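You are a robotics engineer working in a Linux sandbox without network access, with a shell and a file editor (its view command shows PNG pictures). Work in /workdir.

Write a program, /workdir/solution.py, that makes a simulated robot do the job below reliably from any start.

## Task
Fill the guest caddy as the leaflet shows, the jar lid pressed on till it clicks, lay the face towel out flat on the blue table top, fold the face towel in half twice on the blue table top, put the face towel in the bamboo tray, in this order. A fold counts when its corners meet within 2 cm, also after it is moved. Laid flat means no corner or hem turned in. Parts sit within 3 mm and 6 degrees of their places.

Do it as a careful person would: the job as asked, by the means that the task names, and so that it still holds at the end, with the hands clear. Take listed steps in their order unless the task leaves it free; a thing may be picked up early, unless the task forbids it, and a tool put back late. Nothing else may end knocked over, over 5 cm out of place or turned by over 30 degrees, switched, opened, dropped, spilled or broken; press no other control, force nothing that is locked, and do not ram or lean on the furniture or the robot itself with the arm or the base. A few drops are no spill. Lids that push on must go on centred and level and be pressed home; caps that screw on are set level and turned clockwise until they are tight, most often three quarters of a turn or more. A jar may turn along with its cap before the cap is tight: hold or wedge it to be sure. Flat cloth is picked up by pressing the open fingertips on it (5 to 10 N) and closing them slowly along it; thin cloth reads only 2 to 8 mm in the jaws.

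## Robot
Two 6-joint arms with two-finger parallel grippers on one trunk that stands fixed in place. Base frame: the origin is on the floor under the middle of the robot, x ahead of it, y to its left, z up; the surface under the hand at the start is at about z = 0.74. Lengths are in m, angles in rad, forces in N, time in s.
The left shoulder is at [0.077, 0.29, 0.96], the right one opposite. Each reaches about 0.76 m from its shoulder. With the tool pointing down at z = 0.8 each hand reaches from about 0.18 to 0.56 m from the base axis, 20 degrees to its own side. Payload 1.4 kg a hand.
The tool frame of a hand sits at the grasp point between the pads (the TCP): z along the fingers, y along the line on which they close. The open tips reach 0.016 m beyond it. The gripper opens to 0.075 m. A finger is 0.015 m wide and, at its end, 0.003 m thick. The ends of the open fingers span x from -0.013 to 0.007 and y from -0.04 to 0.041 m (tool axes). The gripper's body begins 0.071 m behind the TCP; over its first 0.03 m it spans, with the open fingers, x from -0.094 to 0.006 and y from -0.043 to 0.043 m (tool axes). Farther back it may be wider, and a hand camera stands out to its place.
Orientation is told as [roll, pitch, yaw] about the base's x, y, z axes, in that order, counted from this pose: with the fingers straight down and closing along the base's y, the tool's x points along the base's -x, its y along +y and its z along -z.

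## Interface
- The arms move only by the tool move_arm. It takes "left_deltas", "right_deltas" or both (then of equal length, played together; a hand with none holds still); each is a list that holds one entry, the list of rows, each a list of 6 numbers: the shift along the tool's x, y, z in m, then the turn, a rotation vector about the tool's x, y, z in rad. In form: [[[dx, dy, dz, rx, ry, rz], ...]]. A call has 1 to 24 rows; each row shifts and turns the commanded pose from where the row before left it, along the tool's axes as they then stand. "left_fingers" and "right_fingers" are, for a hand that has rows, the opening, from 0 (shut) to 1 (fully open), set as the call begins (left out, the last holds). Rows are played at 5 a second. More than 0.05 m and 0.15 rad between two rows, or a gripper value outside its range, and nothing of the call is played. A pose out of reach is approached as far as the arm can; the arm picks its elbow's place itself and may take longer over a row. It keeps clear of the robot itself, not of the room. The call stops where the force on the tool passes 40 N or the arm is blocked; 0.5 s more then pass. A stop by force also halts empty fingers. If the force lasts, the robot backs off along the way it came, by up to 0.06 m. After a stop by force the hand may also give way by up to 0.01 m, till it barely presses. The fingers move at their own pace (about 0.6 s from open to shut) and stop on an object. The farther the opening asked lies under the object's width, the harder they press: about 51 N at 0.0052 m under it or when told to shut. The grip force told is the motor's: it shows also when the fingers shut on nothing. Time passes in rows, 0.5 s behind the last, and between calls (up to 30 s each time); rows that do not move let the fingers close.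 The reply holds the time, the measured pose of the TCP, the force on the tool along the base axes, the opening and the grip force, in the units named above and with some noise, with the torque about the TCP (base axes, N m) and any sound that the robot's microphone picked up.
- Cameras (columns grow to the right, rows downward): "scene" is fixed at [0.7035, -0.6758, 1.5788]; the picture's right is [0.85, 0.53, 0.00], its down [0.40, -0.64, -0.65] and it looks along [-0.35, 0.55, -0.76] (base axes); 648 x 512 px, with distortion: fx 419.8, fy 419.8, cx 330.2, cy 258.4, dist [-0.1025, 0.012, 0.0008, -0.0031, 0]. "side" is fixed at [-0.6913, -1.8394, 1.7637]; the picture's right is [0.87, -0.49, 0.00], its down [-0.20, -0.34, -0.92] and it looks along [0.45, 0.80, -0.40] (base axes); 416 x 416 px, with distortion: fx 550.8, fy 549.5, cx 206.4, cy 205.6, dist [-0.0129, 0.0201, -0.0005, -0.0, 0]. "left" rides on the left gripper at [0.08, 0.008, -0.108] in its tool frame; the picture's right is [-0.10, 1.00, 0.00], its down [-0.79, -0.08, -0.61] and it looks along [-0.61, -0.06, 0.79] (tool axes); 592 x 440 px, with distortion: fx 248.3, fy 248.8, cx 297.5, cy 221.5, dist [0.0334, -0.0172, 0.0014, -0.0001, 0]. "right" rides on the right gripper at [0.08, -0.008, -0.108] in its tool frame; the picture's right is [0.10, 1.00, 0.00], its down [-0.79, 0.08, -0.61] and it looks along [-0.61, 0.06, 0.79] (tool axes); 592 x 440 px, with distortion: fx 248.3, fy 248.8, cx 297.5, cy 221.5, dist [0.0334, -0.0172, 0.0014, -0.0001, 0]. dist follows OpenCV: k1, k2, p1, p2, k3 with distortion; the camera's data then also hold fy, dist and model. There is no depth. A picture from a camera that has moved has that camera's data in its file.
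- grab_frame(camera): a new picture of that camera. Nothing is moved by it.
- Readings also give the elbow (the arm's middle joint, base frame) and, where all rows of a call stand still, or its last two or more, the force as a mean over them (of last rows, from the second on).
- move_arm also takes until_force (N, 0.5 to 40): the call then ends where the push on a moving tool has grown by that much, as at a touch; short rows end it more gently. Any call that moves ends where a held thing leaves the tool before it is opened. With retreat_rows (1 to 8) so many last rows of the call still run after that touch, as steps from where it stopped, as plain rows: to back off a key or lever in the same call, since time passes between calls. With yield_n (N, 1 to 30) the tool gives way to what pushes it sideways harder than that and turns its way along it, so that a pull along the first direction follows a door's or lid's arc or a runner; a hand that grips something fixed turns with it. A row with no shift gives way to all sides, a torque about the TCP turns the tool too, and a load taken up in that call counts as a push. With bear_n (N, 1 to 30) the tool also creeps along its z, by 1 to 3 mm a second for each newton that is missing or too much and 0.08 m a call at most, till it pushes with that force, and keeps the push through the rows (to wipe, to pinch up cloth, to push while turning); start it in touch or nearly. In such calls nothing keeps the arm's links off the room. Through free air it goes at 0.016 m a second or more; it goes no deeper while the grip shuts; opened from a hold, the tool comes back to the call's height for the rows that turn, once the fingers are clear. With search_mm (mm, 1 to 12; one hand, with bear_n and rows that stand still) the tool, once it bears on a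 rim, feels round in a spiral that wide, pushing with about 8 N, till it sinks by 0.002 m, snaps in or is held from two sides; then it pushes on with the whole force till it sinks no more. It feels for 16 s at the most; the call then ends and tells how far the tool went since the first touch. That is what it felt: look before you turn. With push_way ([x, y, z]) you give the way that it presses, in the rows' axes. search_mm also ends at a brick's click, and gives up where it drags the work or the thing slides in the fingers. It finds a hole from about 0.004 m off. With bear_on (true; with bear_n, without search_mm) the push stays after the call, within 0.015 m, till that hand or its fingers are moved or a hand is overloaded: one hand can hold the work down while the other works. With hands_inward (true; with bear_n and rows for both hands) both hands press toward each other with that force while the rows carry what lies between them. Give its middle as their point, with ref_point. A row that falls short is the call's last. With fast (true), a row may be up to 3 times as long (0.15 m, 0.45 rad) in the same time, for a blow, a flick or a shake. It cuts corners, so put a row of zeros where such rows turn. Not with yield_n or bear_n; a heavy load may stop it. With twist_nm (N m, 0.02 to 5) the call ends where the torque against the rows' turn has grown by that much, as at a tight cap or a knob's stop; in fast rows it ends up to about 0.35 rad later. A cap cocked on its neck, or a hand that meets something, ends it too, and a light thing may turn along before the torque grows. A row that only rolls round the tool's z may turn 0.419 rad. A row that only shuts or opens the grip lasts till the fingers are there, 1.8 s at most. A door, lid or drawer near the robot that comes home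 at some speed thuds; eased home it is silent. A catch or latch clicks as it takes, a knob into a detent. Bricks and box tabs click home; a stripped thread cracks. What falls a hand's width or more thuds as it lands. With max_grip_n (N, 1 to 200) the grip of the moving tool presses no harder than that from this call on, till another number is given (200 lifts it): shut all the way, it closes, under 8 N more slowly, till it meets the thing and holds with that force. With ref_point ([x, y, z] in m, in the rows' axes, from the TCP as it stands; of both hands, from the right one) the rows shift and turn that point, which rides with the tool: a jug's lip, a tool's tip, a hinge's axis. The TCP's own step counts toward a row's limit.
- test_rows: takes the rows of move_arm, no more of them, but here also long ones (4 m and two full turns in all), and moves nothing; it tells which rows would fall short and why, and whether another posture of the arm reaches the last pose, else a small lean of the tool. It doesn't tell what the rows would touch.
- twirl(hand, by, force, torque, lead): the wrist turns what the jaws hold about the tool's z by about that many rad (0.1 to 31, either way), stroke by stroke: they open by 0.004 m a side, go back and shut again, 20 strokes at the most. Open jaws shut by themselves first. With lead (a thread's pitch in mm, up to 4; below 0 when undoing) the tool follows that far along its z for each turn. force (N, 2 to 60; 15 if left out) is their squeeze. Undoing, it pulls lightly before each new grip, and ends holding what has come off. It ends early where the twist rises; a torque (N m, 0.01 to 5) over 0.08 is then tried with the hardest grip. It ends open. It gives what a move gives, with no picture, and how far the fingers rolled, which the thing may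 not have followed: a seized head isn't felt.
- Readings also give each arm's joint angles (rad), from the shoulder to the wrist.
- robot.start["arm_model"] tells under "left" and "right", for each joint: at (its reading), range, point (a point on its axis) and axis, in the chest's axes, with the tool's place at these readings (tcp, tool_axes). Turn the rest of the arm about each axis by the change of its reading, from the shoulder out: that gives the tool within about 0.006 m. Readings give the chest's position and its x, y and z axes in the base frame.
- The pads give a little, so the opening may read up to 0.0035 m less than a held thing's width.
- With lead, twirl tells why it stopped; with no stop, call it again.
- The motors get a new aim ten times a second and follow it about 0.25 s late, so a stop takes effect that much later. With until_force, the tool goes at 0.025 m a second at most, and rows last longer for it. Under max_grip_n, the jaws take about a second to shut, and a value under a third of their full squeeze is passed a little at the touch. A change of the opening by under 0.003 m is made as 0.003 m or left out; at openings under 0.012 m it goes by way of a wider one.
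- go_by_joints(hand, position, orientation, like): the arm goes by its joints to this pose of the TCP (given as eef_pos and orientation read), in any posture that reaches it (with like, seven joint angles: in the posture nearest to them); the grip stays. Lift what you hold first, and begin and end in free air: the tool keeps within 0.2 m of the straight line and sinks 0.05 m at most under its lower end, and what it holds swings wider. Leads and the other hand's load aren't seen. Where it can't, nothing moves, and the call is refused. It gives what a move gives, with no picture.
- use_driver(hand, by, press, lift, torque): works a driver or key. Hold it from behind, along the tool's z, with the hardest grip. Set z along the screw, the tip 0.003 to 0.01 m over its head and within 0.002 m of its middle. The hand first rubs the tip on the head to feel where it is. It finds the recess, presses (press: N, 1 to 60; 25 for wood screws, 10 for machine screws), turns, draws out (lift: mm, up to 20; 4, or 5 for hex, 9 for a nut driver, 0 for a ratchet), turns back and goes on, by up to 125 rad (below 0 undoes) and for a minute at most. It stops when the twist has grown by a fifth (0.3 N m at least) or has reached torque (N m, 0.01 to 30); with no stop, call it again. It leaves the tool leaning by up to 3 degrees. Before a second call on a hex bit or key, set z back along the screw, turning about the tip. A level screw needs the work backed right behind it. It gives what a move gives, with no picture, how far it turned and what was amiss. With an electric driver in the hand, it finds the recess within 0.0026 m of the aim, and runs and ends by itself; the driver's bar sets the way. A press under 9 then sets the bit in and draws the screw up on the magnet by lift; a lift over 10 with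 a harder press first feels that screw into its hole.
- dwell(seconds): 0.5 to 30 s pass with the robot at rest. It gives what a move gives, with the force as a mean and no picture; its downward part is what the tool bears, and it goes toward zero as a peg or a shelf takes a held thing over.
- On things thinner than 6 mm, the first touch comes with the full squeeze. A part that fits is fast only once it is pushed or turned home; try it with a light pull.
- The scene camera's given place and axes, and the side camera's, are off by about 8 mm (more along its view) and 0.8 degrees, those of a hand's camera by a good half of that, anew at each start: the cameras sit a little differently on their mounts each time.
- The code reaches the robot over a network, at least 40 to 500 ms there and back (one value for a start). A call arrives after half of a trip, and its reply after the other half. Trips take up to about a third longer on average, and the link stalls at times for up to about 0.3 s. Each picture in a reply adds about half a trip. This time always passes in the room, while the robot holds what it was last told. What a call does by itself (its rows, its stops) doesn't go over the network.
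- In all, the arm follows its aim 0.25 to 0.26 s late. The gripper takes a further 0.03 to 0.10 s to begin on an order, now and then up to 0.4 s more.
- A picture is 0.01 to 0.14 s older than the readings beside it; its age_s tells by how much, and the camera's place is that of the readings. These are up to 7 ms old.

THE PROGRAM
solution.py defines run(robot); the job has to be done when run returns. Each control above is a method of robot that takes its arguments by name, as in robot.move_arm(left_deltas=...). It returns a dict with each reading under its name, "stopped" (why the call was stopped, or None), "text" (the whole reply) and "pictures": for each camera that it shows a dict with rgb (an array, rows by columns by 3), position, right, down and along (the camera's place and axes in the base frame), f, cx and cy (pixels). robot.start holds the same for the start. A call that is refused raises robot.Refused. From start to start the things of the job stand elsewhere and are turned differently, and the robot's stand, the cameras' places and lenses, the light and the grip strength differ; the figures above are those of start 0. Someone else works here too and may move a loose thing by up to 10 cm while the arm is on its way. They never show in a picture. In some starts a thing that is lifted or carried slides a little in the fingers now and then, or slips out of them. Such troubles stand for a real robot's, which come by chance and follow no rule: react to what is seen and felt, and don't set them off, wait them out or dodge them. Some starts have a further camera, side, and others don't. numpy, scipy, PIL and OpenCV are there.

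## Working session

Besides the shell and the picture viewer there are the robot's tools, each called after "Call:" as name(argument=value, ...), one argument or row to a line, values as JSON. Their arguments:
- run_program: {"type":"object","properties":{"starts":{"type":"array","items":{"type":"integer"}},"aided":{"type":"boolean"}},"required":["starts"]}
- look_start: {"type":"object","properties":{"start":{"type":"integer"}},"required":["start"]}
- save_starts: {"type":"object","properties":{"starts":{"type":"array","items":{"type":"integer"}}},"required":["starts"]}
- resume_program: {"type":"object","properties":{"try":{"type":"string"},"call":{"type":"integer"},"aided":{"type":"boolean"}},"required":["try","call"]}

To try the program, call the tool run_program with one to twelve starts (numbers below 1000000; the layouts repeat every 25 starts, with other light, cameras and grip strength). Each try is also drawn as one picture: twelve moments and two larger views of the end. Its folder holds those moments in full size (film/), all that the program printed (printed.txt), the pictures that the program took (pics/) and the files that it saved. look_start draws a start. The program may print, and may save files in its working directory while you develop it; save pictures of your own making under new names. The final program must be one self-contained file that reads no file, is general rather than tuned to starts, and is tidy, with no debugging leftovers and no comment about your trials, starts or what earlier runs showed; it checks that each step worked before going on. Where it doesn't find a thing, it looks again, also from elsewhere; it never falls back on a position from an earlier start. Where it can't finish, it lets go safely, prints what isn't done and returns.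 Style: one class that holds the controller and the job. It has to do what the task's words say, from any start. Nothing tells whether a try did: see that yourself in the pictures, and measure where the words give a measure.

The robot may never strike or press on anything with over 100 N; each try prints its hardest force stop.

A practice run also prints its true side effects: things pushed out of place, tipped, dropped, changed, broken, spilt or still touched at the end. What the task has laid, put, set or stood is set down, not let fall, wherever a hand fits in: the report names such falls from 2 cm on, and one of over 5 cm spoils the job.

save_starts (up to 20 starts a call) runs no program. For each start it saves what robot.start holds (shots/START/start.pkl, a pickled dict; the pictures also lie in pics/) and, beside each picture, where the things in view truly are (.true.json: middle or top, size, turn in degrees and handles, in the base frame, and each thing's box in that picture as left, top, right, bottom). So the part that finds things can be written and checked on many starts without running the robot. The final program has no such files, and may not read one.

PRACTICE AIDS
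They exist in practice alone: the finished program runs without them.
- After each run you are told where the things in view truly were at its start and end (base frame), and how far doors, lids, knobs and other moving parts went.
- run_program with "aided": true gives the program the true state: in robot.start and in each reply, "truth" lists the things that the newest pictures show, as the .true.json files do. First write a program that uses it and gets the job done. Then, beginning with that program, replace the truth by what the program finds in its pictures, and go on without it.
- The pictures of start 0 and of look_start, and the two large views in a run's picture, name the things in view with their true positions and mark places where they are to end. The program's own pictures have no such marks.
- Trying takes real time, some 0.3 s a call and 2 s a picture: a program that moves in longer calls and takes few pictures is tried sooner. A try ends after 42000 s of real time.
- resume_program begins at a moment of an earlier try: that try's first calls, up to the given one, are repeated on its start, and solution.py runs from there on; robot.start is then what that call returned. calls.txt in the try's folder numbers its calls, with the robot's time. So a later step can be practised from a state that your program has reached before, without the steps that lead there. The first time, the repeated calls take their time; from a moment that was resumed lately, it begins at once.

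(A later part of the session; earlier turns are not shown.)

```bash
cd /workdir; ls; ls dev dev/src; wc -l dev/src/*.py; cat dev/src/70_towel.py
```

```text
__pycache__
dev
pics
runs
shots
solution.py
src
start0
view
dev:
base.py
build.sh
cam.py
colstat.py
drops.py
e1.py
e2.py
e3.py
ed.py
errm.py
f1p.py
f2.py
firsts.py
fits.pkl
folds.py
harness.py
hp.py
lays.py
ld.py
lg.sh
lib.py
mk_held.py
mk_tab.py
montage.py
pics.py
rs.py
see.sh
seq.sh
sights.py
sim.py
smoke.py
snaps.sh
spy.py
src_050
src_old_api
stack.py
t_a.py
t_arms.py
t_cl.py
t_cl2.py
t_cor.py
t_dry.py
t_err.py
t_f1.py
t_f2.py
t_f3.py
t_fall.py
t_filt.py
t_fing.py
t_flip.py
t_fric.py
t_hang.py
t_heap.py
t_held.py
t_held2.py
t_held3.py
t_held4.py
t_hv.py
t_kp.py
t_lag.py
t_lag2.py
t_lag3.py
t_lay.py
t_lays.py
t_leaf.py
t_low.py
t_miss.py
t_near.py
t_ov.py
t_own.py
t_pe.py
t_pin.py
t_plan.py
t_plan2.py
t_plan3.py
t_press.py
t_put.py
t_raw.py
t_res.py
t_right.py
t_room.py
t_sc.py
t_scoop.py
t_seat.py
t_self.py
t_self2.py
t_self3.py
t_sh2.py
t_sh3.py
t_shape.py
t_side.py
t_slip.py
t_stack.py
t_top.py
t_tp.py
t_tr.py
t_tr2.py
t_tw.py
t_two.py
tt.py
v0.py
x1.py
x10.py
x11.py
x12.py
x13.py
x14.py
x2.py
x20.py
x21.py
x22.py
x3.py
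x4.py
x5.py
x6.py
x7.py
x8.py
x9.py
xc.py
xr.py
xt.py
xw.pyls: cannot access 'dev/src': No such file or directory
wc: 'dev/src/*.py': No such file or directory
cat: dev/src/70_towel.py: No such file or directory
```

```bash
cd /workdir; cat dev/src/35_cloth.py; cat dev/xw.py; cat dev/x22.py; cat dev/spy.py; cat dev/build.sh
```

```text
import os, re, functools, zlib
def im(v): return (np.asarray(v) * 1000).round().astype(int).tolist()
def jaws(J): return mm([J.reading[h + '_opening'] for h in HANDS])
def tw(J):
    J.robot.grab_frame(camera='scene'); t = J.robot.thing('face towel')
    return None if t is None else np.array(t['own_corners'])
def rel(J, tag):
    c = tw(J)
    if c is None: return log(tag, 'no truth')
    d = norm(c[:, None, :2] - c[:, :2])
    log(tag, im(c), 'open', J.robot.thing('face towel')['lies_open'], 'near', im(np.sort(d, 1)[:, 1]), 'wide', im(d.max()), jaws(J), [im(J.tip(h)) for h in HANDS if J.tip(h)[2] < .795])
    return c
STEP = ['', 0]
def stage(name, tag):
    f = getattr(GuestCaddyJob, name)
    def g(J, *a, **k):
        STEP[:] = tag, 0
        if tag == 'lay': log('LAY', {h: (im(o.take.tip[:2]), o.take.attitude[:2].round(2).tolist(), o.put.attitude[:2].round(2).tolist()) for h, o in a[0].items()})
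        else: log('STEP', tag, a[2:] if tag == 'tug' else '')
        try: return f(J, *a, **k)
        except Trouble as e: log('TROUBLE', tag, e); raise
        finally: rel(J, tag + '.end')
    setattr(GuestCaddyJob, name, g)
for n, t in dict(lay='lay', tug='tug', fold_once='f1', fold_again='f2', put_in_tray='tray', put_cloth_down='down').items(): stage(n, t)
def after(name, tags):
    f = getattr(GuestCaddyJob, name)
    def g(J, *a, **k):
        r = f(J, *a, **k); STEP[1] += 1
        if STEP[0] in tags and inspect.stack()[1].function != 'let_slip': rel(J, '%s.%s%d' % (STEP[0], name[0], STEP[1]))
        return r
    setattr(GuestCaddyJob, name, g)
after('pinch', ('lay', 'f1', 'tug')); after('scoop', ('f2', 'tray')); after('carry', ('f2', 'tray'))
def _seen(J, cl, *a):
    q = quadrangle(cl); rel(J, 'look')
    return f"neat {[n for n in range(3) if neat_corners(cl, n) is not None]} seen {cl.seen.mean():.2f} area {cl.area:.4f} " + (f"{im(q.corners)} sides {im(q.sides)} missing {im(q.missing)} misfit {im(q.misfit)}" if q else '') + f" hems {[round(float(h.doubt), 1) for h in hems(cl)[:3]]}"
spy('see_towel', _seen)
def _logged(f):
    def g(v, c, *a, **k):
        r = f(v, c, *a, **k); log('near', v.hand, im(r), im(r - c.xy)); return r
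    return g
near_corner = _logged(near_corner); square_corner = _logged(square_corner)
LIMIT = [14]
_see = GuestCaddyJob.see_towel
def see_towel(J, *a):
    LIMIT[0] -= 1
    if LIMIT[0] < 0: raise SystemError('limit')
    return _see(J, *a)
GuestCaddyJob.see_towel = see_towel
def start_number(robot):
    m = re.search(r'start(\d+)', os.getcwd()); log('cwd', os.getcwd())
    return int(m.group(1)) if m else zlib.crc32(repr(robot.start['left_joint angles']).encode() + repr(robot.start['right_eef_pos']).encode())
def vary(name, **k):
    log('VARIANT', name, k); setattr(GuestCaddyJob, name, functools.partialmethod(getattr(GuestCaddyJob, name), **k))
def towel_job(robot):
    J = GuestCaddyJob(robot)
    J.find(['caddy', 'tray'], HANDS)
    for n in SEATS:
        t = true_of(J, n)
        if t: J.things[n] = Record(p=t[0], axes=yawed(t[1]))
    return J
SPOIL = {126: 'f1', 131: 'f2', 140: 'tray'}
VETO = []
_neat = neat_corners
def neat_corners(*a):
    if VETO and VETO[0] == STEP[0] and inspect.stack()[1].function == 'do_towel':
        log('VETO', VETO.pop()); return None
    return _neat(*a)
spy('side_spot', lambda J, r, h, ends, away: f'{h} inset {im(abs((ends[0].xy - r.tip[:2]) @ turned_left(away)))} twist {wrap(r.attitude[0] - heading(away) + SIDE[h] * np.pi / 2):.2f} pitch {r.attitude[1]}')
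def main(robot):
    n = start_number(robot); LIMIT[0] = 18
    if n in SPOIL:
        VETO.append(SPOIL[n]); J = towel_job(robot)
    else:
        J = GuestCaddyJob(robot)
        J.look_around()
        for name in SEATS:
            try: J.seat_part(name)
            except Trouble as e: log('FAILED', name, e)
    try: J.do_towel()
    finally: rel(J, 'END'); log('PARTS', [n + in_seat(J, n)[1:] for n in SEATS])
    J.park(*HANDS)
run = tapped(main)

TRUE_NAME = dict(dish='soap dish', soap='guest soap', jar='balm jar', lid='jar lid', bottle='lotion bottle', mug='tooth mug', caddy='guest caddy', tray='bamboo tray')
def mm(v): return np.round(np.asarray(v) * 1000, 1).tolist()
def true_of(J, name):
    t = next((t for t in J.robot.truth or [] if t['name'] == TRUE_NAME[name] and 'centre' in t), None)
    return t and (np.array([*t['centre'][:2], t['foot_top_z'][0]]), np.radians(t['yaw'] + 90), t['tilt'])
def versus(J, name):
    t, th = true_of(J, name), J.things.get(name)
    if not t or not th: return f'{name} none'
    per = SHAPES[name].period
    return f"{name} {mm(th.p - t[0])}" + (' %.1fdeg' % np.degrees(wrap(heading(th.axes[:, 0]) - t[1], min(per, np.pi))) if per else '')
def in_seat(J, name):
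    t, c = true_of(J, name), true_of(J, 'caddy')
    if not t or not c: return 'no truth'
    return f"T {mm((t[0] - c[0]) @ yawed(c[1]) - [0, SEATS[name][0], SEATS[name][1]])} yaw {np.degrees(wrap(t[1] - c[1], np.pi)):.0f} tilt {t[2]}"
def spy(name, say):
    if not hasattr(GuestCaddyJob, name): return
    f = getattr(GuestCaddyJob, name)
    def g(self, *a, **k):
        try: r = f(self, *a, **k)
        except Trouble as e:
            if not getattr(e, 'told', 0): log('TROUBLE in', name, e); e.told = 1
            raise
        try: s = say(self, r, *a, **k)
        except Exception as e: s = 'spy error %r' % e
        if s is not None: log(name, s)
        return r
    setattr(GuestCaddyJob, name, g)
def short(r): return r and {k: np.round(v, 3).tolist() for k, v in vars(r).items() if isinstance(v, (float, int, np.floating))}
FIT = [None]
_fc = fit_closely
def fit_closely(*a, **k):
    FIT[:] = _fc(*a, **k), FIT[0]; return FIT[0]
SETTLE = [0, 0]
_settle = GuestCaddyJob.settle
def settle(J, h, pose, *a, **k):
    SETTLE[:] = _T[1], mm(J.pose(h)[0] - pose[0]); return _settle(J, h, pose, *a, **k)
GuestCaddyJob.settle = settle
def fitted(): return f'share {FIT[0].share:.2f} n {FIT[0].count}'
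spy('find', lambda J, r, names, *a, **k: [versus(J, n) for n in J.things] + [J.table_front])
spy('see_part', lambda J, r, views, n, *a: f'{n} ' + ('%.2f z%.3f' % (J.things[n].score, J.things[n].p[2]) + ' LYING' * int(lies(n, J.things[n])) if r else 'NOT FOUND'))
spy('fit_part', lambda J, r, v, n, *a: f'{versus(J, n)} {fitted()} tilt {np.degrees(tilt_of(J.things[n].axes)):.0f} {v.landmarks}')
spy('plan_hold', lambda J, r, n, *a, **k: f'{n} {r and (HOLDS[n].grips + HOLDS[n].righting).index(r.grip)} {short(r)}' if inspect.stack()[2].function == 'approach' else None)
spy('see_held', lambda J, r, v, n: f'{n} ' + ' '.join(f"{'*' * int(norm(v.tcp + v.tool @ J.held[n].p - f.p) < 1e-6)}{f.share:.2f}/{f.count} {np.round(np.r_[f.twist[:3] @ v.tool, f.twist[3:] @ v.tool][[1, 3, 5]] * 1000).astype(int).tolist()}" for f in FIT[1::-1]) + f' {v.landmarks} E {mm((v.tcp + v.tool @ J.held[n].p - J.seat(n).p) @ J.seat(n).axes)} {in_seat(J, n)}')
spy('settle', lambda J, r, h, pose, *a, **k: f'tries {_T[1] - SETTLE[0]} err {mm(J.pose(h)[0] - pose[0])} from {SETTLE[1]} ' + ''.join(in_seat(J, n) for n in J.held) if len(J.seated) < 6 and 'dish' in J.things else None)
spy('grip', lambda J, r, o, *a, **k: [(J.reading[h + '_opening'], J.reading[h + '_finger_force']) for h in o] if len(J.seated) < 6 else None)
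spy('go', lambda J, r, h, *p, **k: f"press {k['press']} err {mm(J.pose(h)[0] - p[-1][0])} F {J.force(h)} " + ''.join(in_seat(J, n) for n in J.held) if k.get('press') else None)
spy('goes_home', lambda J, r, n, *a: f'{n} {r}')
spy('set_down', lambda J, r, n, *a: f'{versus(J, n)}')
spy('make_room', lambda J, r, n, *a: f'{n} {r}')
spy('move', lambda J, r, paths, *a, **k: ('carry ' + str([np.round(p * 1000).astype(int).tolist() for p, _ in paths['left']])) if J.held and inspect.stack()[2].function == 'travel' and len(paths['left']) > 1 else None)
for _n in ('travel', 'pick', 'approach', 'stand_up', 'insert', 'free_hand'): spy(_n, lambda J, r, *a, **k: None)
spy('check_seated', lambda J, r, n: f'DONE {n} {in_seat(J, n)} est {mm((J.things[n].p - J.seat(n).p) @ J.seat(n).axes)} {versus(J, "caddy")}')
_free = GuestCaddyJob.free_hand
def free_hand(J):
    if J.held or getattr(J, 'last_free', None) == len(J.seated):
        J.robot.grab_frame(camera='scene'); log('SCENE', [(t['name'].split()[-1], mm(t['centre']), t['tilt']) for t in J.robot.truth or [] if t['name'] in TRUE_NAME.values() and 'centre' in t])
    J.last_free = len(J.seated)
    return _free(J)
GuestCaddyJob.free_hand = free_hand
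STATES = {}
_look = GuestCaddyJob.look
def look(self, hand):
    STATES[_T[1] + 1] = pickle.dumps({k: v for k, v in vars(self).items() if k not in ('robot', 'arms') and k != 'reading'} | {'reading': {k: v for k, v in self.reading.items() if k not in ('pictures', 'text')}})
    pickle.dump(STATES, open('states.pkl', 'wb'))
    return _look(self, hand)
GuestCaddyJob.look = look
#!/bin/bash
# usage: build.sh [experiment files...]; with none: the clean solution
cd /workdir
if [ $# -eq 0 ]; then cat src/*.py > solution.py; else cat src/*.py dev/harness.py "$@" > solution.py; fi
python -m py_compile solution.py && wc -l solution.pycat: dev/src/35_cloth.py: No such file or directory
```

```bash
cd /workdir; wc -l src/*.py; cat src/70_towel.py
```

```text
    27 src/00_head.py
   139 src/10_geom.py
   117 src/20_shapes.py
   318 src/30_vision.py
   203 src/35_cloth.py
   123 src/37_body.py
   217 src/50_core.py
   130 src/55_move.py
   138 src/57_plan.py
   133 src/60_find.py
   327 src/65_parts.py
   487 src/70_towel.py
    30 src/90_job.py
  2389 total

    # ------------------------------------------------------------------------ handling cloth

    def see_towel(self, points, z=CLOTH):
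        """The towel's whole outline, from as many places as that takes; it is expected at points."""
        views, cloth = [], None
        for hand in ("right", "left") * 3:
            wider = points + 0.02 * unit(points - points.mean(0))
            self.park(OTHER[hand])
            self.travel({hand: self.vantage(hand, np.insert(wider, 2, TABLE, 1))}, OPENING)
            views.append(self.look(hand))
            cloth = cloth_outline(views, z)
            if cloth is None:
                points = self.towel_place() + [0.03, 0.15 * (len(views) % 3 - 1)]
            elif cloth.seen.mean() < 0.985:
                beyond = cloth.points[~cloth.seen][::5]
                points = np.vstack([beyond + 0.02 * unit(beyond - cloth.middle), cloth.points[::60]])
            elif len(views) < 2 and all(neat_corners(cloth, n) is None for n in range(3)):
                points = cloth.points[::20]
            else:
                break
        if cloth is None:
            raise Trouble("cannot find the towel")
        low, high = cloth.points.min(0), cloth.points.max(0)
        self.heap = solid(at((low + high) / 2, TABLE), np.eye(3), (*(high - low) / 2, 0.04))
        return cloth

    def towel_place(self):
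        """Corners of the freest square for the flat towel: near left, near right, far right and
        far left."""
        solids, best = self.solids(), (-np.inf, None)
        columns = [Record(**{**vars(box), "half": box.half + 0.1 * UP}) for box in solids]
        square = TOWEL / 2 * np.array([[-1, 1], [-1, -1], [1, -1], [1, 1]])
        sheet = block(square[1:3, 0] + [0.0, DRAG / 2], square[2:, 1], (0.0, 0.0), 0.02)
        camera = block((-0.025, 0.045), (0.21, 0.26), (0.075, 0.075))   # as the left side is taken
        shoulders = np.array([self.arms[hand].points[0, :2] for hand in HANDS + HANDS[::-1]])
        edge = self.table_front or self.things["tray"].p[0] - SHAPES["tray"].size[0]
        front = max(edge + 0.01, STAND.half[0] + 0.03)
        wanted = [0.025 if box is self.leaflet else 0.02 + 1.3 * box.half[2] for box in solids]
        for x, y, yaw in product(front + np.arange(0.15, 0.24, 0.005), np.arange(-0.3, 0.15, 0.007),
                                 (0.0, -0.1, 0.1, -0.2)):
            corners = square @ yawed(yaw)[:2, :2].T + [x, y]
            far = norm(corners - shoulders).max()
            near = corners[:, 0].min()
            value = min(near - front, 0.022) + 0.15 * min(near, 0.28) - 0.4 * max(far - 0.62, 0.0) \
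                - 0.01 * far - 0.04 * abs(yaw)
            if value > best[0]:
                room = gaps(sheet @ yawed(yaw).T + [x, y, CLOTH], columns)
                value -= (0.4 * np.maximum(wanted - room, 0) + 2 * np.maximum(0.008 - room, 0)).sum()
                value -= 0.5 * max(0.01 - gaps(camera @ yawed(yaw).T + [x, y, CLOTH], solids).min(), 0)
                best = max(best, (value, corners), key=lambda option: option[0])
        return best[1]

    def tip(self, hand):
        p, axes = self.pose(hand)
        return p + axes @ TIP

    def attitude(self, hand):
        """Yaw, pitch and roll of a hand."""
        p, axes = self.pose(hand)
        yaw, roll, back = Rotation.from_matrix(axes @ DOWN).as_euler("ZXY")
        return np.array([self.facing(hand, p, yaw), -back, roll])

    def facing(self, hand, p, yaw):
        """The same yaw, counted within half a turn of the arm's bearing."""
        return self.bearing(hand, p) + wrap(yaw - self.bearing(hand, p))

    def spot(self, hand, corners, tip, yaw, roll=0.0, opening=PINCH, pitches=PITCHES, but=()):
        """The fingers' ends at a place by some corners, the hand as upright as can be; or None."""
        yaw = self.facing(hand, tip, yaw)
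        for pitch in sorted(pitches, key=abs):
            if self.room(hand, tip_at(tip, tool_axes(yaw, pitch, roll)), opening, 0.04,
                         self.solids(*but)) > 0.006:
                return Record(corners=[Record(**vars(corner)) for corner in corners], tip=tip,
                              attitude=np.array([yaw, pitch, roll]),
                              cost=abs(pitch) + 0.1 * abs(yaw - self.bearing(hand, tip)))
        return None

    def aloft(self, hand, tips, attitudes):
        """Poses with the fingers' ends at the tips, leaning where the arm needs it."""
        def pose(i, lean):
            across = turned_left(unit(tips[i][:2] - self.arms[hand].points[0, :2]))
            return tip_at(tips[i], rot(-lean * at(across, 0.0)) @ tool_axes(*attitudes[i]))

        def least_lean(i):
            leans = sorted(np.arange(-0.6, 1.5, 0.1), key=abs)
            for solids in (self.solids("tray"), []):
                for lean in leans:
                    if self.room(hand, pose(i, lean), 0.01, 0.0, solids) > 0.005:
                        return lean
            return 0.0

        leans = np.array([least_lean(i) for i in range(len(tips))])
        slope = 0.1 * np.abs(np.arange(len(tips))[:, None] - np.arange(len(tips)))
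        leans = np.maximum((leans - slope).max(1), 0.0) + np.minimum((leans + slope).min(1), 0.0)
        return [pose(i, lean) for i, lean in enumerate(leans)]

    def carry(self, lines, attitudes, step, **options):
        """Takes the fingers' ends along lines of as many points, in step with each other, while
        each hand turns evenly to an attitude."""
        lines = {hand: np.array([self.tip(hand), *line]) for hand, line in lines.items()}
        turns = {hand: (self.attitude(hand), attitudes[hand]) for hand in lines}
        run = np.cumsum([0.0, *np.max([norm(np.diff(line, axis=0)) for line in lines.values()], 0)])
        count = max(run[-1] / step, *(norm(last - first) / 0.12 for first, last in turns.values()))
        shares = np.linspace(0.0, 1.0, int(count) + 2)[1:]
        stop = self.move({hand: self.aloft(
            hand, np.column_stack([np.interp(shares * run[-1], run, values) for values in line.T]),
            turns[hand][0] + np.outer(shares, turns[hand][1] - turns[hand][0]))
            for hand, line in lines.items()}, step=0.07, **options)
        if stop:
            raise Trouble(stop)

    def sight(self, spots, finder, opening=PINCH):
        """Looks at the spots' corners from just above, and moves the spots along with them."""
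        for _ in range(2):
            self.travel({hand: self.aloft(
                hand, [at(np.mean([c.xy + INSET * c.inward for c in spot.corners], 0), CLOTH + 0.055)],
                [spot.attitude * [1, 1, 0]])[0] for hand, spot in spots.items()}, opening)
            moved = 0.0
            for hand, spot in spots.items():
                view = self.look(hand)
                for corner in spot.corners:
                    shift = finder(view, corner) - corner.xy
                    corner.xy, moved = corner.xy + shift, max(moved, norm(shift))
                    spot.tip = spot.tip + at(shift / len(spot.corners), 0.0)
            if moved < 0.015:
                break

    def press_on(self, poses, opening, force, over):
        """Sets open fingers down at poses, from a well found place so high over them."""
        self.move({hand: [raised(pose, 0.04), raised(pose, over)] for hand, pose in poses.items()},
                  step=0.02, fingers=dict.fromkeys(poses, opening))
        for hand, pose in poses.items():
            self.settle(hand, raised(pose, over), 0.0015, 2)
        stop = self.move({hand: [pose] for hand, pose in poses.items()}, step=0.008, press=force,
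                         rest=1)
        if stop:
            raise Trouble(stop)

    def holds_cloth(self, hand, layers=1):
        return SQUEEZED[layers] < self.reading[hand + "_opening"] < 0.02

    def pinch(self, spots, finder=near_corner, tries=3, opening=PINCH):
        """Presses the open fingers on the cloth and shuts them; after a miss, farther in."""
        for _ in range(tries):
            self.sight(spots, finder, opening)
            poses = {hand: pose_of(spot) for hand, spot in spots.items()}
            self.press_on(poses, opening, 6.0, 0.03)
            self.grip(dict.fromkeys(spots, 0.0), max_grip_n=50.0)
            self.move({hand: [raised(pose, 0.015)] for hand, pose in poses.items()}, step=0.01)
            spots = {hand: spot for hand, spot in spots.items() if not self.holds_cloth(hand)}
            if not spots:
                return
            self.withdraw(spots)
            for spot in spots.values():
                spot.tip = spot.tip + at(0.006 * np.mean([c.inward for c in spot.corners], 0), 0.0)
        raise Trouble("missed the towel")

    def scoop(self, spot, inward, layers, opening, depth):
        """The right hand takes all layers at an edge: the hand leans, and its lower finger slides
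        along the table and so deep under the edge as the fingers shut.  Gives the way from the
        spot's corner to the fingers."""
        hand, thickness = "right", LAYER * layers
        self.sight({hand: spot}, partial(square_corner, z=TABLE + thickness / 2 + 0.002), OPENING)
        p, axes = pose_of(spot)
        upper = np.sign(spot.attitude[2]) * axes[:, 1]
        self.press_on({hand: (p + at(-0.011 * inward, 0.0) + opening / 2 * upper, axes)},
                      opening, 7.0, thickness + 0.004)
        shut = p + at(depth * inward, 0.8 * thickness - 0.002) + 0.002 * upper
        q = reach(self.true_arm(hand), shut, axes)[0]
        way = q + self.give(hand, q, -7.0 * UP) - self.aims[hand]
        stop = self.play({hand: self.aims[hand] + np.outer(np.linspace(0.2, 1.0, 5), way)},
                         {hand: 0.0}, max_grip_n=50.0)
        if stop or not self.holds_cloth(hand, layers):
            self.let_slip({hand: -depth * inward}, 0.8 * opening)
            raise Trouble(stop or "missed a layer of the towel")
        return self.tip(hand)[:2] - spot.corners[0].xy

    def edge_spot(self, corner, inward, along, far, roll, opening):
        """Where the right hand begins to scoop an edge, so far along it from a corner."""
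        spot = self.spot("right", [Record(xy=corner, inward=unit(inward + along))],
                         at(corner + far * along, TABLE), heading(np.sign(roll) * inward) - np.pi / 2,
                         roll, opening, but=["tray"])
        if spot is None:
            raise Trouble("no way to take the towel's edge")
        self.park("left")
        return spot

    def let_slip(self, outwards, opening=0.03):
        """Opens the fingers a little and draws them off the cloth, so far outwards and then up."""
        self.grip(dict.fromkeys(outwards, opening), rows=2)
        self.carry({hand: [self.tip(hand) + at(share * way, rise)
                           for share, rise in ((0.45, 0.003), (1.0, 0.015), (1.3, 0.06))]
                    for hand, way in outwards.items()},
                   {hand: self.attitude(hand) for hand in outwards}, 0.009)

    def withdraw(self, hands):
        """Opens the fingers and lifts the hands clear of the cloth."""
        self.grip(dict.fromkeys(hands, PINCH), rows=2)
        self.move({hand: [self.lifted(hand, self.pose(hand), 0.84)] for hand in hands}, step=0.02)

    def put_cloth_down(self, square, ends=HANDS):
        """Draws out over the square what still hangs from the hands, and lets go of it; ends
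        tells which hand goes to the near left corner and which to the near right."""
        hanging = [hand for hand in HANDS if self.holds_cloth(hand) and self.tip(hand)[2] > TABLE + 0.04]
        lines, ahead = {}, unit(square[3] - square[0])
        for hand, corner in zip(ends, corners_of(square)):
            # Cloth that hangs from one corner is drawn on the slant, which squares one of its hems.
            way, most = (ahead, 0.24) if len(hanging) > 1 else (1.13 * corner.inward - 0.2 * ahead, 0.34)
            xy, z = corner.xy + 0.04 * corner.inward, self.tip(hand)[2]
            far = next((far for far in np.arange(min(z - TABLE, most), 0.0, -0.02)
                        if norm(xy + far * way - self.arms[hand].points[0, :2]) < 0.68), 0.0)
            lines[hand] = [at(xy + far * way, z), at(xy, TABLE + 0.02)]
        with suppress(Trouble):
            if hanging:
                self.carry({hand: lines[hand] for hand in hanging},
                           {hand: self.attitude(hand) * [1, 0, 0] for hand in hanging}, 0.02)
        with suppress(Trouble):
            self.withdraw(HANDS)

    # ------------------------------------------------------------------------ spreading the towel

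    def take_spot(self, hand, corner, twist, inset=INSET, but=()):
        return self.spot(hand, [corner], at(corner.xy + inset * corner.inward, CLOTH),
                         heading(corner.inward) + SIDE[hand] * twist, but=but)

    def put_spot(self, hand, corner, twist):
        """Where a hand that took a corner with this twist has it just above its place."""
        yaw = heading(corner.inward) + SIDE[hand] * twist
        shutting = yawed(yaw)[:2, 1]
        across = np.sign(shutting @ corner.inward) * shutting
        tip = at(corner.xy + (INSET + 0.003) * corner.inward + BITE * across, TABLE + 0.015)
        spot = self.spot(hand, [corner], tip, yaw, opening=0.025)
        return spot and Record(**vars(spot), outward=-0.018 * across)

    def pair(self, options):
        """The cheapest of each hand's options that keep the arms apart on their way; or None."""
        shares = np.linspace(0.0, 1.0, 4)
        for plan in sorted((dict(zip(options, choice)) for choice in product(*options.values())),
                           key=plan_cost):
            takes, puts = ([getattr(plan[hand], end) for hand in HANDS] for end in ("take", "put"))
            lines = swung([spot.tip for spot in takes], [spot.tip for spot in puts], shares)
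            if all(self.apart({hand: tip_at(at(line[i], CLOTH), tool_axes(
                    *take.attitude + share * (put.attitude - take.attitude)))
                    for hand, line, take, put in zip(HANDS, lines, takes, puts)}, PINCH) > 0.02
                   for i, share in enumerate(shares)):
                return plan
        return None

    def plan_lay(self, hem, square):
        """How the hands take a hem and lay it along the near side of the square; or None.  With
        its ends the other way round, the towel is turned over."""
        plans = []
        for over in (0, 1):
            options = {hand: [] for hand in HANDS}
            for hand, end, goal in zip(HANDS, np.roll(hem.ends, over), corners_of(square)):
                for twist, cost in TWISTS.items():
                    take = self.take_spot(hand, end, twist + over * np.pi / 2)
                    put = take and self.put_spot(hand, goal, twist)
                    if put:
                        cost *= max(1.0, end.turn / 1.6)
                        options[hand].append(Record(take=take, put=put,
                                                    cost=cost + take.cost + put.cost + 0.3 * over))
            plans.append(self.pair(options))
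        return min(filter(None, plans), key=plan_cost, default=None)

    def best_lay(self, cloth, square):
        """The plan for the surest hem that needs little turning and was not tried in vain; or None."""
        best = (6.0, None)
        for hem in hems(cloth)[:8]:
            a, b = (end.xy for end in hem.ends)
            again = sum(norm((a + b) / 2 - middle) < 0.04 for middle in self.hems_tried)
            doubt = hem.doubt + again * (0.3 if cloth.area > 0.9 * TOWEL ** 2 else 1.2) \
                + 0.4 * abs(wrap(heading(b - a) - heading(square[1] - square[0])))
            plan = doubt < best[0] - 0.3 and self.plan_lay(hem, square)
            if plan and doubt + 0.4 * plan_cost(plan) < best[0]:
                best = doubt + 0.4 * plan_cost(plan), plan
        return best[1]

    def lay(self, plan, square):
        """Lifts the towel by a hem till it hangs, and draws it out on the table towards the robot."""
        takes, puts = ({hand: getattr(plan[hand], end) for hand in HANDS} for end in ("take", "put"))
        ahead = unit(square[3] - square[0])
        lengths = {hand: (square[3] - puts[hand].tip[:2]) @ ahead for hand in HANDS}

        def over(hand, far, height):
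            return at(puts[hand].tip[:2] + far * ahead, TABLE + height)

        beyond = next((far for far in np.arange(DRAG + 0.025, 0.02, -0.01) if all(
            norm((over(hand, lengths[hand] + far, 0.0) - self.arms[hand].points[0])[:2]) < 0.695
            for hand in HANDS)), 0.02)
        self.pinch(takes)
        lines = swung([self.tip(hand) for hand in HANDS], [over(hand, 0.12, 0.0) for hand in HANDS],
                      (0.0, 0.3, 0.65, 1.0))
        tops = {hand: np.array([(self.bearing(hand, over(hand, 0.3, 0.0)) + 2 * put.attitude[0]) / 3,
                                0.0, 0.0]) for hand, put in puts.items()}
        self.carry({hand: [*map(at, line, TABLE + np.array([0.06, 0.11, 0.15, 0.19])),
                           over(hand, 0.2, 0.33), over(hand, lengths[hand] + beyond, 0.31)]
                    for hand, line in zip(HANDS, lines)}, tops, 0.025, rest=6)
        self.carry({hand: [over(hand, *station) for station in (
            (length + beyond, length + 0.025), (length + beyond - 0.005, length + 0.01),
            (length + beyond - 0.105, length - 0.035), (0.05, 0.04), (0.02, 0.02), (0.0, 0.015))]
            for hand, length in lengths.items()}, {hand: puts[hand].attitude for hand in HANDS}, 0.02)
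        self.let_slip({hand: put.outward for hand, put in puts.items()})

    def tug(self, corners, square, height, end=None):
        """Lifts the towel so high by the first of the corners that a hand can take, and draws it
        to an end of the square's near side, by default that hand's own."""
        for corner in corners:
            hands = sorted(HANDS, key=lambda hand: norm(self.arms[hand].points[0, :2] - corner.xy))
            for hand, twist in product(hands, TWISTS):
                take = self.take_spot(hand, corner, twist, INSET + 0.004, ["tray"])
                if take:
                    self.park(OTHER[hand])
                    self.pinch({hand: take})
                    xy, middle = self.tip(hand)[:2], square.mean(0)
                    yaw = self.bearing(hand, middle) if height > 0.1 else take.attitude[0]
                    self.carry({hand: [at(xy + share * height * (middle - xy), TABLE + rise * height)
                                       for share, rise in ((0.8, 0.4), (2.0, 1.0))]},
                               {hand: np.array([yaw, 0.0, 0.0])}, 0.025)
                    return self.put_cloth_down(square, HANDS[::1 if end in (None, hand) else -1])
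        raise Trouble("no way to take the towel")

    def spread_out(self, cloth, square):
        """One step towards a flat towel: lays it out by a hem, draws in a hem that is too far off,
        or shakes other corners out."""
        plan = self.best_lay(cloth, square)
        if plan:
            self.hems_tried.append(np.mean([plan[hand].take.corners[0].xy for hand in HANDS], 0))
            self.lay(plan, square)
            self.hems_tried.append(square[:2].mean(0))
            return
        self.hems_tried, self.tugs = [], self.tugs + 1
        near = [hem for hem in hems(cloth)[:2] if hem.doubt < 2.5
                and unit(hem.ends[1].xy - hem.ends[0].xy) @ unit(square[1] - square[0]) > 0.5]
        if near and self.tugs % 3:
            hand, corner = max(zip(HANDS, near[0].ends),
                               key=lambda end: norm(self.arms[end[0]].points[0, :2] - end[1].xy))
            self.tug([corner], square, 0.05, hand)
        else:
            corners = sorted(cloth_corners(cloth), key=lambda corner: corner.doubt)
            corners += [Record(xy=xy, inward=unit(cloth.middle - xy)) for xy in cloth.points[::120]]
            self.tug(np.roll(corners, -(self.tugs // 2 % 4)), square, 0.36)

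    # ------------------------------------------------------------------------ folding the towel

    def crease_place(self, square):
        """The middle of the first crease and the way from there to the hems: close to the tray,
        and turned where the right hand needs that to get round the left end."""
        rim = self.things["tray"].p[1] + SHAPES["tray"].size[1]
        ahead = yawed(np.clip(2.5 * (rim + 0.34), 0.0, 0.3))[:2, 0]
        corner = [max(square[:2, 0].min(), STAND.half[0] + 0.15) + TOWEL * ahead[1],
                  max(rim + 0.035 - 0.075 * ahead[1], -0.36)]
        return corner + TOWEL / 2 * turned_left(ahead), ahead

    def side_spot(self, hand, ends, away):
        """Where a hand draws up a ridge across the middle of the side between two corners."""
        inward = -SIDE[hand] * turned_left(away)
        middle = (ends[0].xy + ends[1].xy) / 2 + (0.005 - 0.002 * SIDE[hand]) * away
        for inset, twist in SIDE_HOLDS:
            spot = self.spot(hand, ends, at(middle + inset * inward, CLOTH), heading(inward) + twist,
                             pitches=(0.3, 0.45, 0.6, 0.7))
            if spot:
                return spot
        raise Trouble("no way to take the towel's side")

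    def fold_once(self, flat, square, opening=0.04):
        """Both hands lift the towel by the middles of its sides and lay it down doubled, its
        crease towards the robot.  Gives the corners where it is to be expected."""
        corners, away = corners_of(flat), unit(flat[2:].sum(0) - flat[:2].sum(0))
        spots = {"left": self.side_spot("left", corners[::3], away),
                 "right": self.side_spot("right", corners[1:3], away)}
        self.pinch(spots, square_corner, 1, opening)
        if any(self.reading[hand + "_opening"] > 0.0065 for hand in HANDS):
            raise Trouble("the towel is pleated between the fingers")
        span = norm(self.tip("left") - self.tip("right"))
        crease, ahead = self.crease_place(square)
        left = turned_left(ahead)

        def along(*stations):
            return {hand: [at(crease + SIDE[hand] * span / 2 * left + far * ahead, TABLE + height)
                           for far, height in stations] for hand in HANDS}

        def leaning(roll):
            return {hand: np.array([heading(ahead) - SIDE[hand] * np.pi / 2, spot.attitude[1],
                                    SIDE[hand] * roll]) for hand, spot in spots.items()}

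        lines = swung([self.tip(hand) for hand in HANDS],
                      [line[0] for line in along((0.18, 0.0)).values()], (0.0, 0.0, 0.3, 0.65, 1.0))
        self.carry({hand: [*map(at, line, TABLE + np.array([0.06, 0.15, 0.165, 0.165, 0.165]))]
                    for hand, line in zip(HANDS, lines)}, leaning(0.2), 0.015, rest=6)
        self.carry(along((0.17, 0.138), (0.118, 0.1)), leaning(0.55), 0.012)
        self.carry(along((0.058, 0.045), (0.03, 0.024), (0.005, 0.016)), leaning(0.7), 0.012)
        self.let_slip({hand: -0.025 * ahead + SIDE[hand] * 0.012 * left for hand in HANDS})
        return crease + TOWEL / 2 * np.array([left, -left, ahead - left, ahead + left])

    def fold_again(self, half, square, opening=0.036, roll=0.33, depth=0.03, far=0.06, inside=0.007,
                   height=0.095, put_roll=0.85, low=0.02):
        """The right hand turns the left half of the doubled towel over onto the right half."""
        hand, left = "right", unit(half[[0, 3]].sum(0) - half[1:3].sum(0))
        ahead = -turned_left(left)
        spot = self.edge_spot(half[3], -left, -ahead, far, -roll, opening)
        beside = (self.scoop(spot, -left, 2, opening, depth) @ ahead + 0.001) * ahead
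        goal, start = Record(xy=half[2], inward=unit(left - ahead)), self.tip(hand)

        def arc(shares):
            end = at(goal.xy + beside + inside * left, TABLE + low)
            return [start + share * (end - start) + height * np.sin(np.pi * share) * UP
                    for share in shares]

        def leaning(roll):
            return {hand: np.array([*spot.attitude[:2], roll])}

        put_roll = next((roll for roll in np.arange(put_roll, 0.35, -0.1) if self.room(
            hand, tip_at(arc([1.0])[0], tool_axes(*leaning(roll)[hand])), 0.024, 0.0,
            self.solids()) > 0.003), 0.35)
        self.carry({hand: arc(np.linspace(0.05, 0.5, 10))}, leaning(0.25), 0.015)
        goal.xy = square_corner(self.look(hand), goal, CLOTH + 0.003)
        self.carry({hand: arc(np.linspace(0.55, 1.0, 10))}, leaning(put_roll), 0.012)
        self.let_slip({hand: -0.028 * left}, 0.024)
        return goal.xy + TOWEL / 2 * np.array([left - ahead, -ahead, 0 * ahead, left])

    def put_in_tray(self, quarter, square, far=0.055, put_roll=0.5, opening=0.052, roll=0.45, depth=0.026):
        """Lifts the folded towel by its open side and draws it out in the tray."""
        hand, left = "right", unit(quarter[[0, 3]].sum(0) - quarter[1:3].sum(0))
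        self.travel({hand: self.lifted(hand, (self.things["tray"].p + [-0.07, 0.0, 0.22],
                                              tool_axes(0.0, 0.1)), 0.0)}, OPENING)
        if "tray" not in self.look(hand).landmarks:
            del self.things["tray"]
            self.find(["tray"], [hand])
        spot = self.edge_spot(quarter[2], left, turned_left(left), far, roll, opening)
        beside = self.scoop(spot, left, 4, opening, depth) @ turned_left(left)
        tip, tray = self.tip(hand), self.things["tray"]
        self.carry({hand: [tip + at(far * left, height) for far, height in
                           ((0.02, 0.06), (0.07, 0.14), (0.09, 0.18))]},
                   {hand: spot.attitude * [1, 1, 0.5]}, 0.015)
        ahead = yawed(wrap(heading(tray.axes[:, 0]), np.pi / 2))[:2, 0]
        start = tray.p[:2] - (norm(quarter[2] - quarter[1]) / 2 - beside) * turned_left(ahead)

        def lead(stations, roll, step, **options):
            self.carry({hand: [at(start + far * ahead, TABLE + height) for far, height in stations]},
                       {hand: np.array([heading(ahead) - np.pi / 2, spot.attitude[1], roll])}, step,
                       **options)

        lead([(0.085, 0.19)], 0.3, 0.02, rest=3)
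        lead([(0.085, 0.16), (0.055, 0.115), (-0.005, 0.06), (-0.035, 0.035), (-0.052, 0.027)],
             put_roll, 0.012)
        self.let_slip({hand: -0.024 * ahead})
        return tray.p[:2] + ring(0.1, 0.1, 0.0, 0.0, 4)[:, :2]

    def in_tray(self, cloth):
        tray = self.things["tray"]
        return np.abs((cloth.points - tray.p[:2]) @ tray.axes[:2, :2]).max() < 0.108

    def shake_open(self, cloth, square):
        """Lifts a towel whose folding went wrong by the corner at which its layers are free."""
        way = np.array([-1.0 if self.in_tray(cloth) else 1.0, -1.0])
        points = cloth.points[::40][np.argsort(-cloth.points[::40] @ way)]
        corners = sorted(cloth_corners(cloth), key=lambda corner: -corner.xy @ way)
        self.tug(corners + [Record(xy=xy, inward=unit(cloth.middle - xy)) for xy in points], square, 0.36)

    def do_towel(self):
        """Looks after each step whether the towel lies as it should.  A step that has left it as it
        was is tried again; where it has come to lie otherwise, all begins anew."""
        steps = (self.fold_once, self.fold_again, self.put_in_tray)
        square = self.towel_place()
        points, done, tries, spoilt = square + [0.04, 0.0], 0, 0, 0
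        for _ in range(40):
            try:
                cloth = self.see_towel(points, CLOTH + (0.0, 0.003, 0.008, 0.012)[done])
                slack = 0.003 * spoilt * bool(done) + 0.008 * (done == 3)
                points, corners = cloth.points[::20], neat_corners(cloth, min(done, 2), slack)
                if corners is not None and self.in_tray(cloth) == (done == 3) and tries < 3:
                    if done == 3:
                        return
                    tries, self.hems_tried = tries + 1, []
                    points = steps[done](corners, square)
                    done, tries = done + 1, 0
                    continue
                folded = done > 0
                points = square = self.towel_place()
                done, tries, spoilt = 0, 0, spoilt + folded
                (self.shake_open if folded else self.spread_out)(cloth, square)
            except Trouble as trouble:
                print("Towel:", trouble)
                self.put_cloth_down(square)
        raise Trouble("the towel is not folded and in the tray")
```

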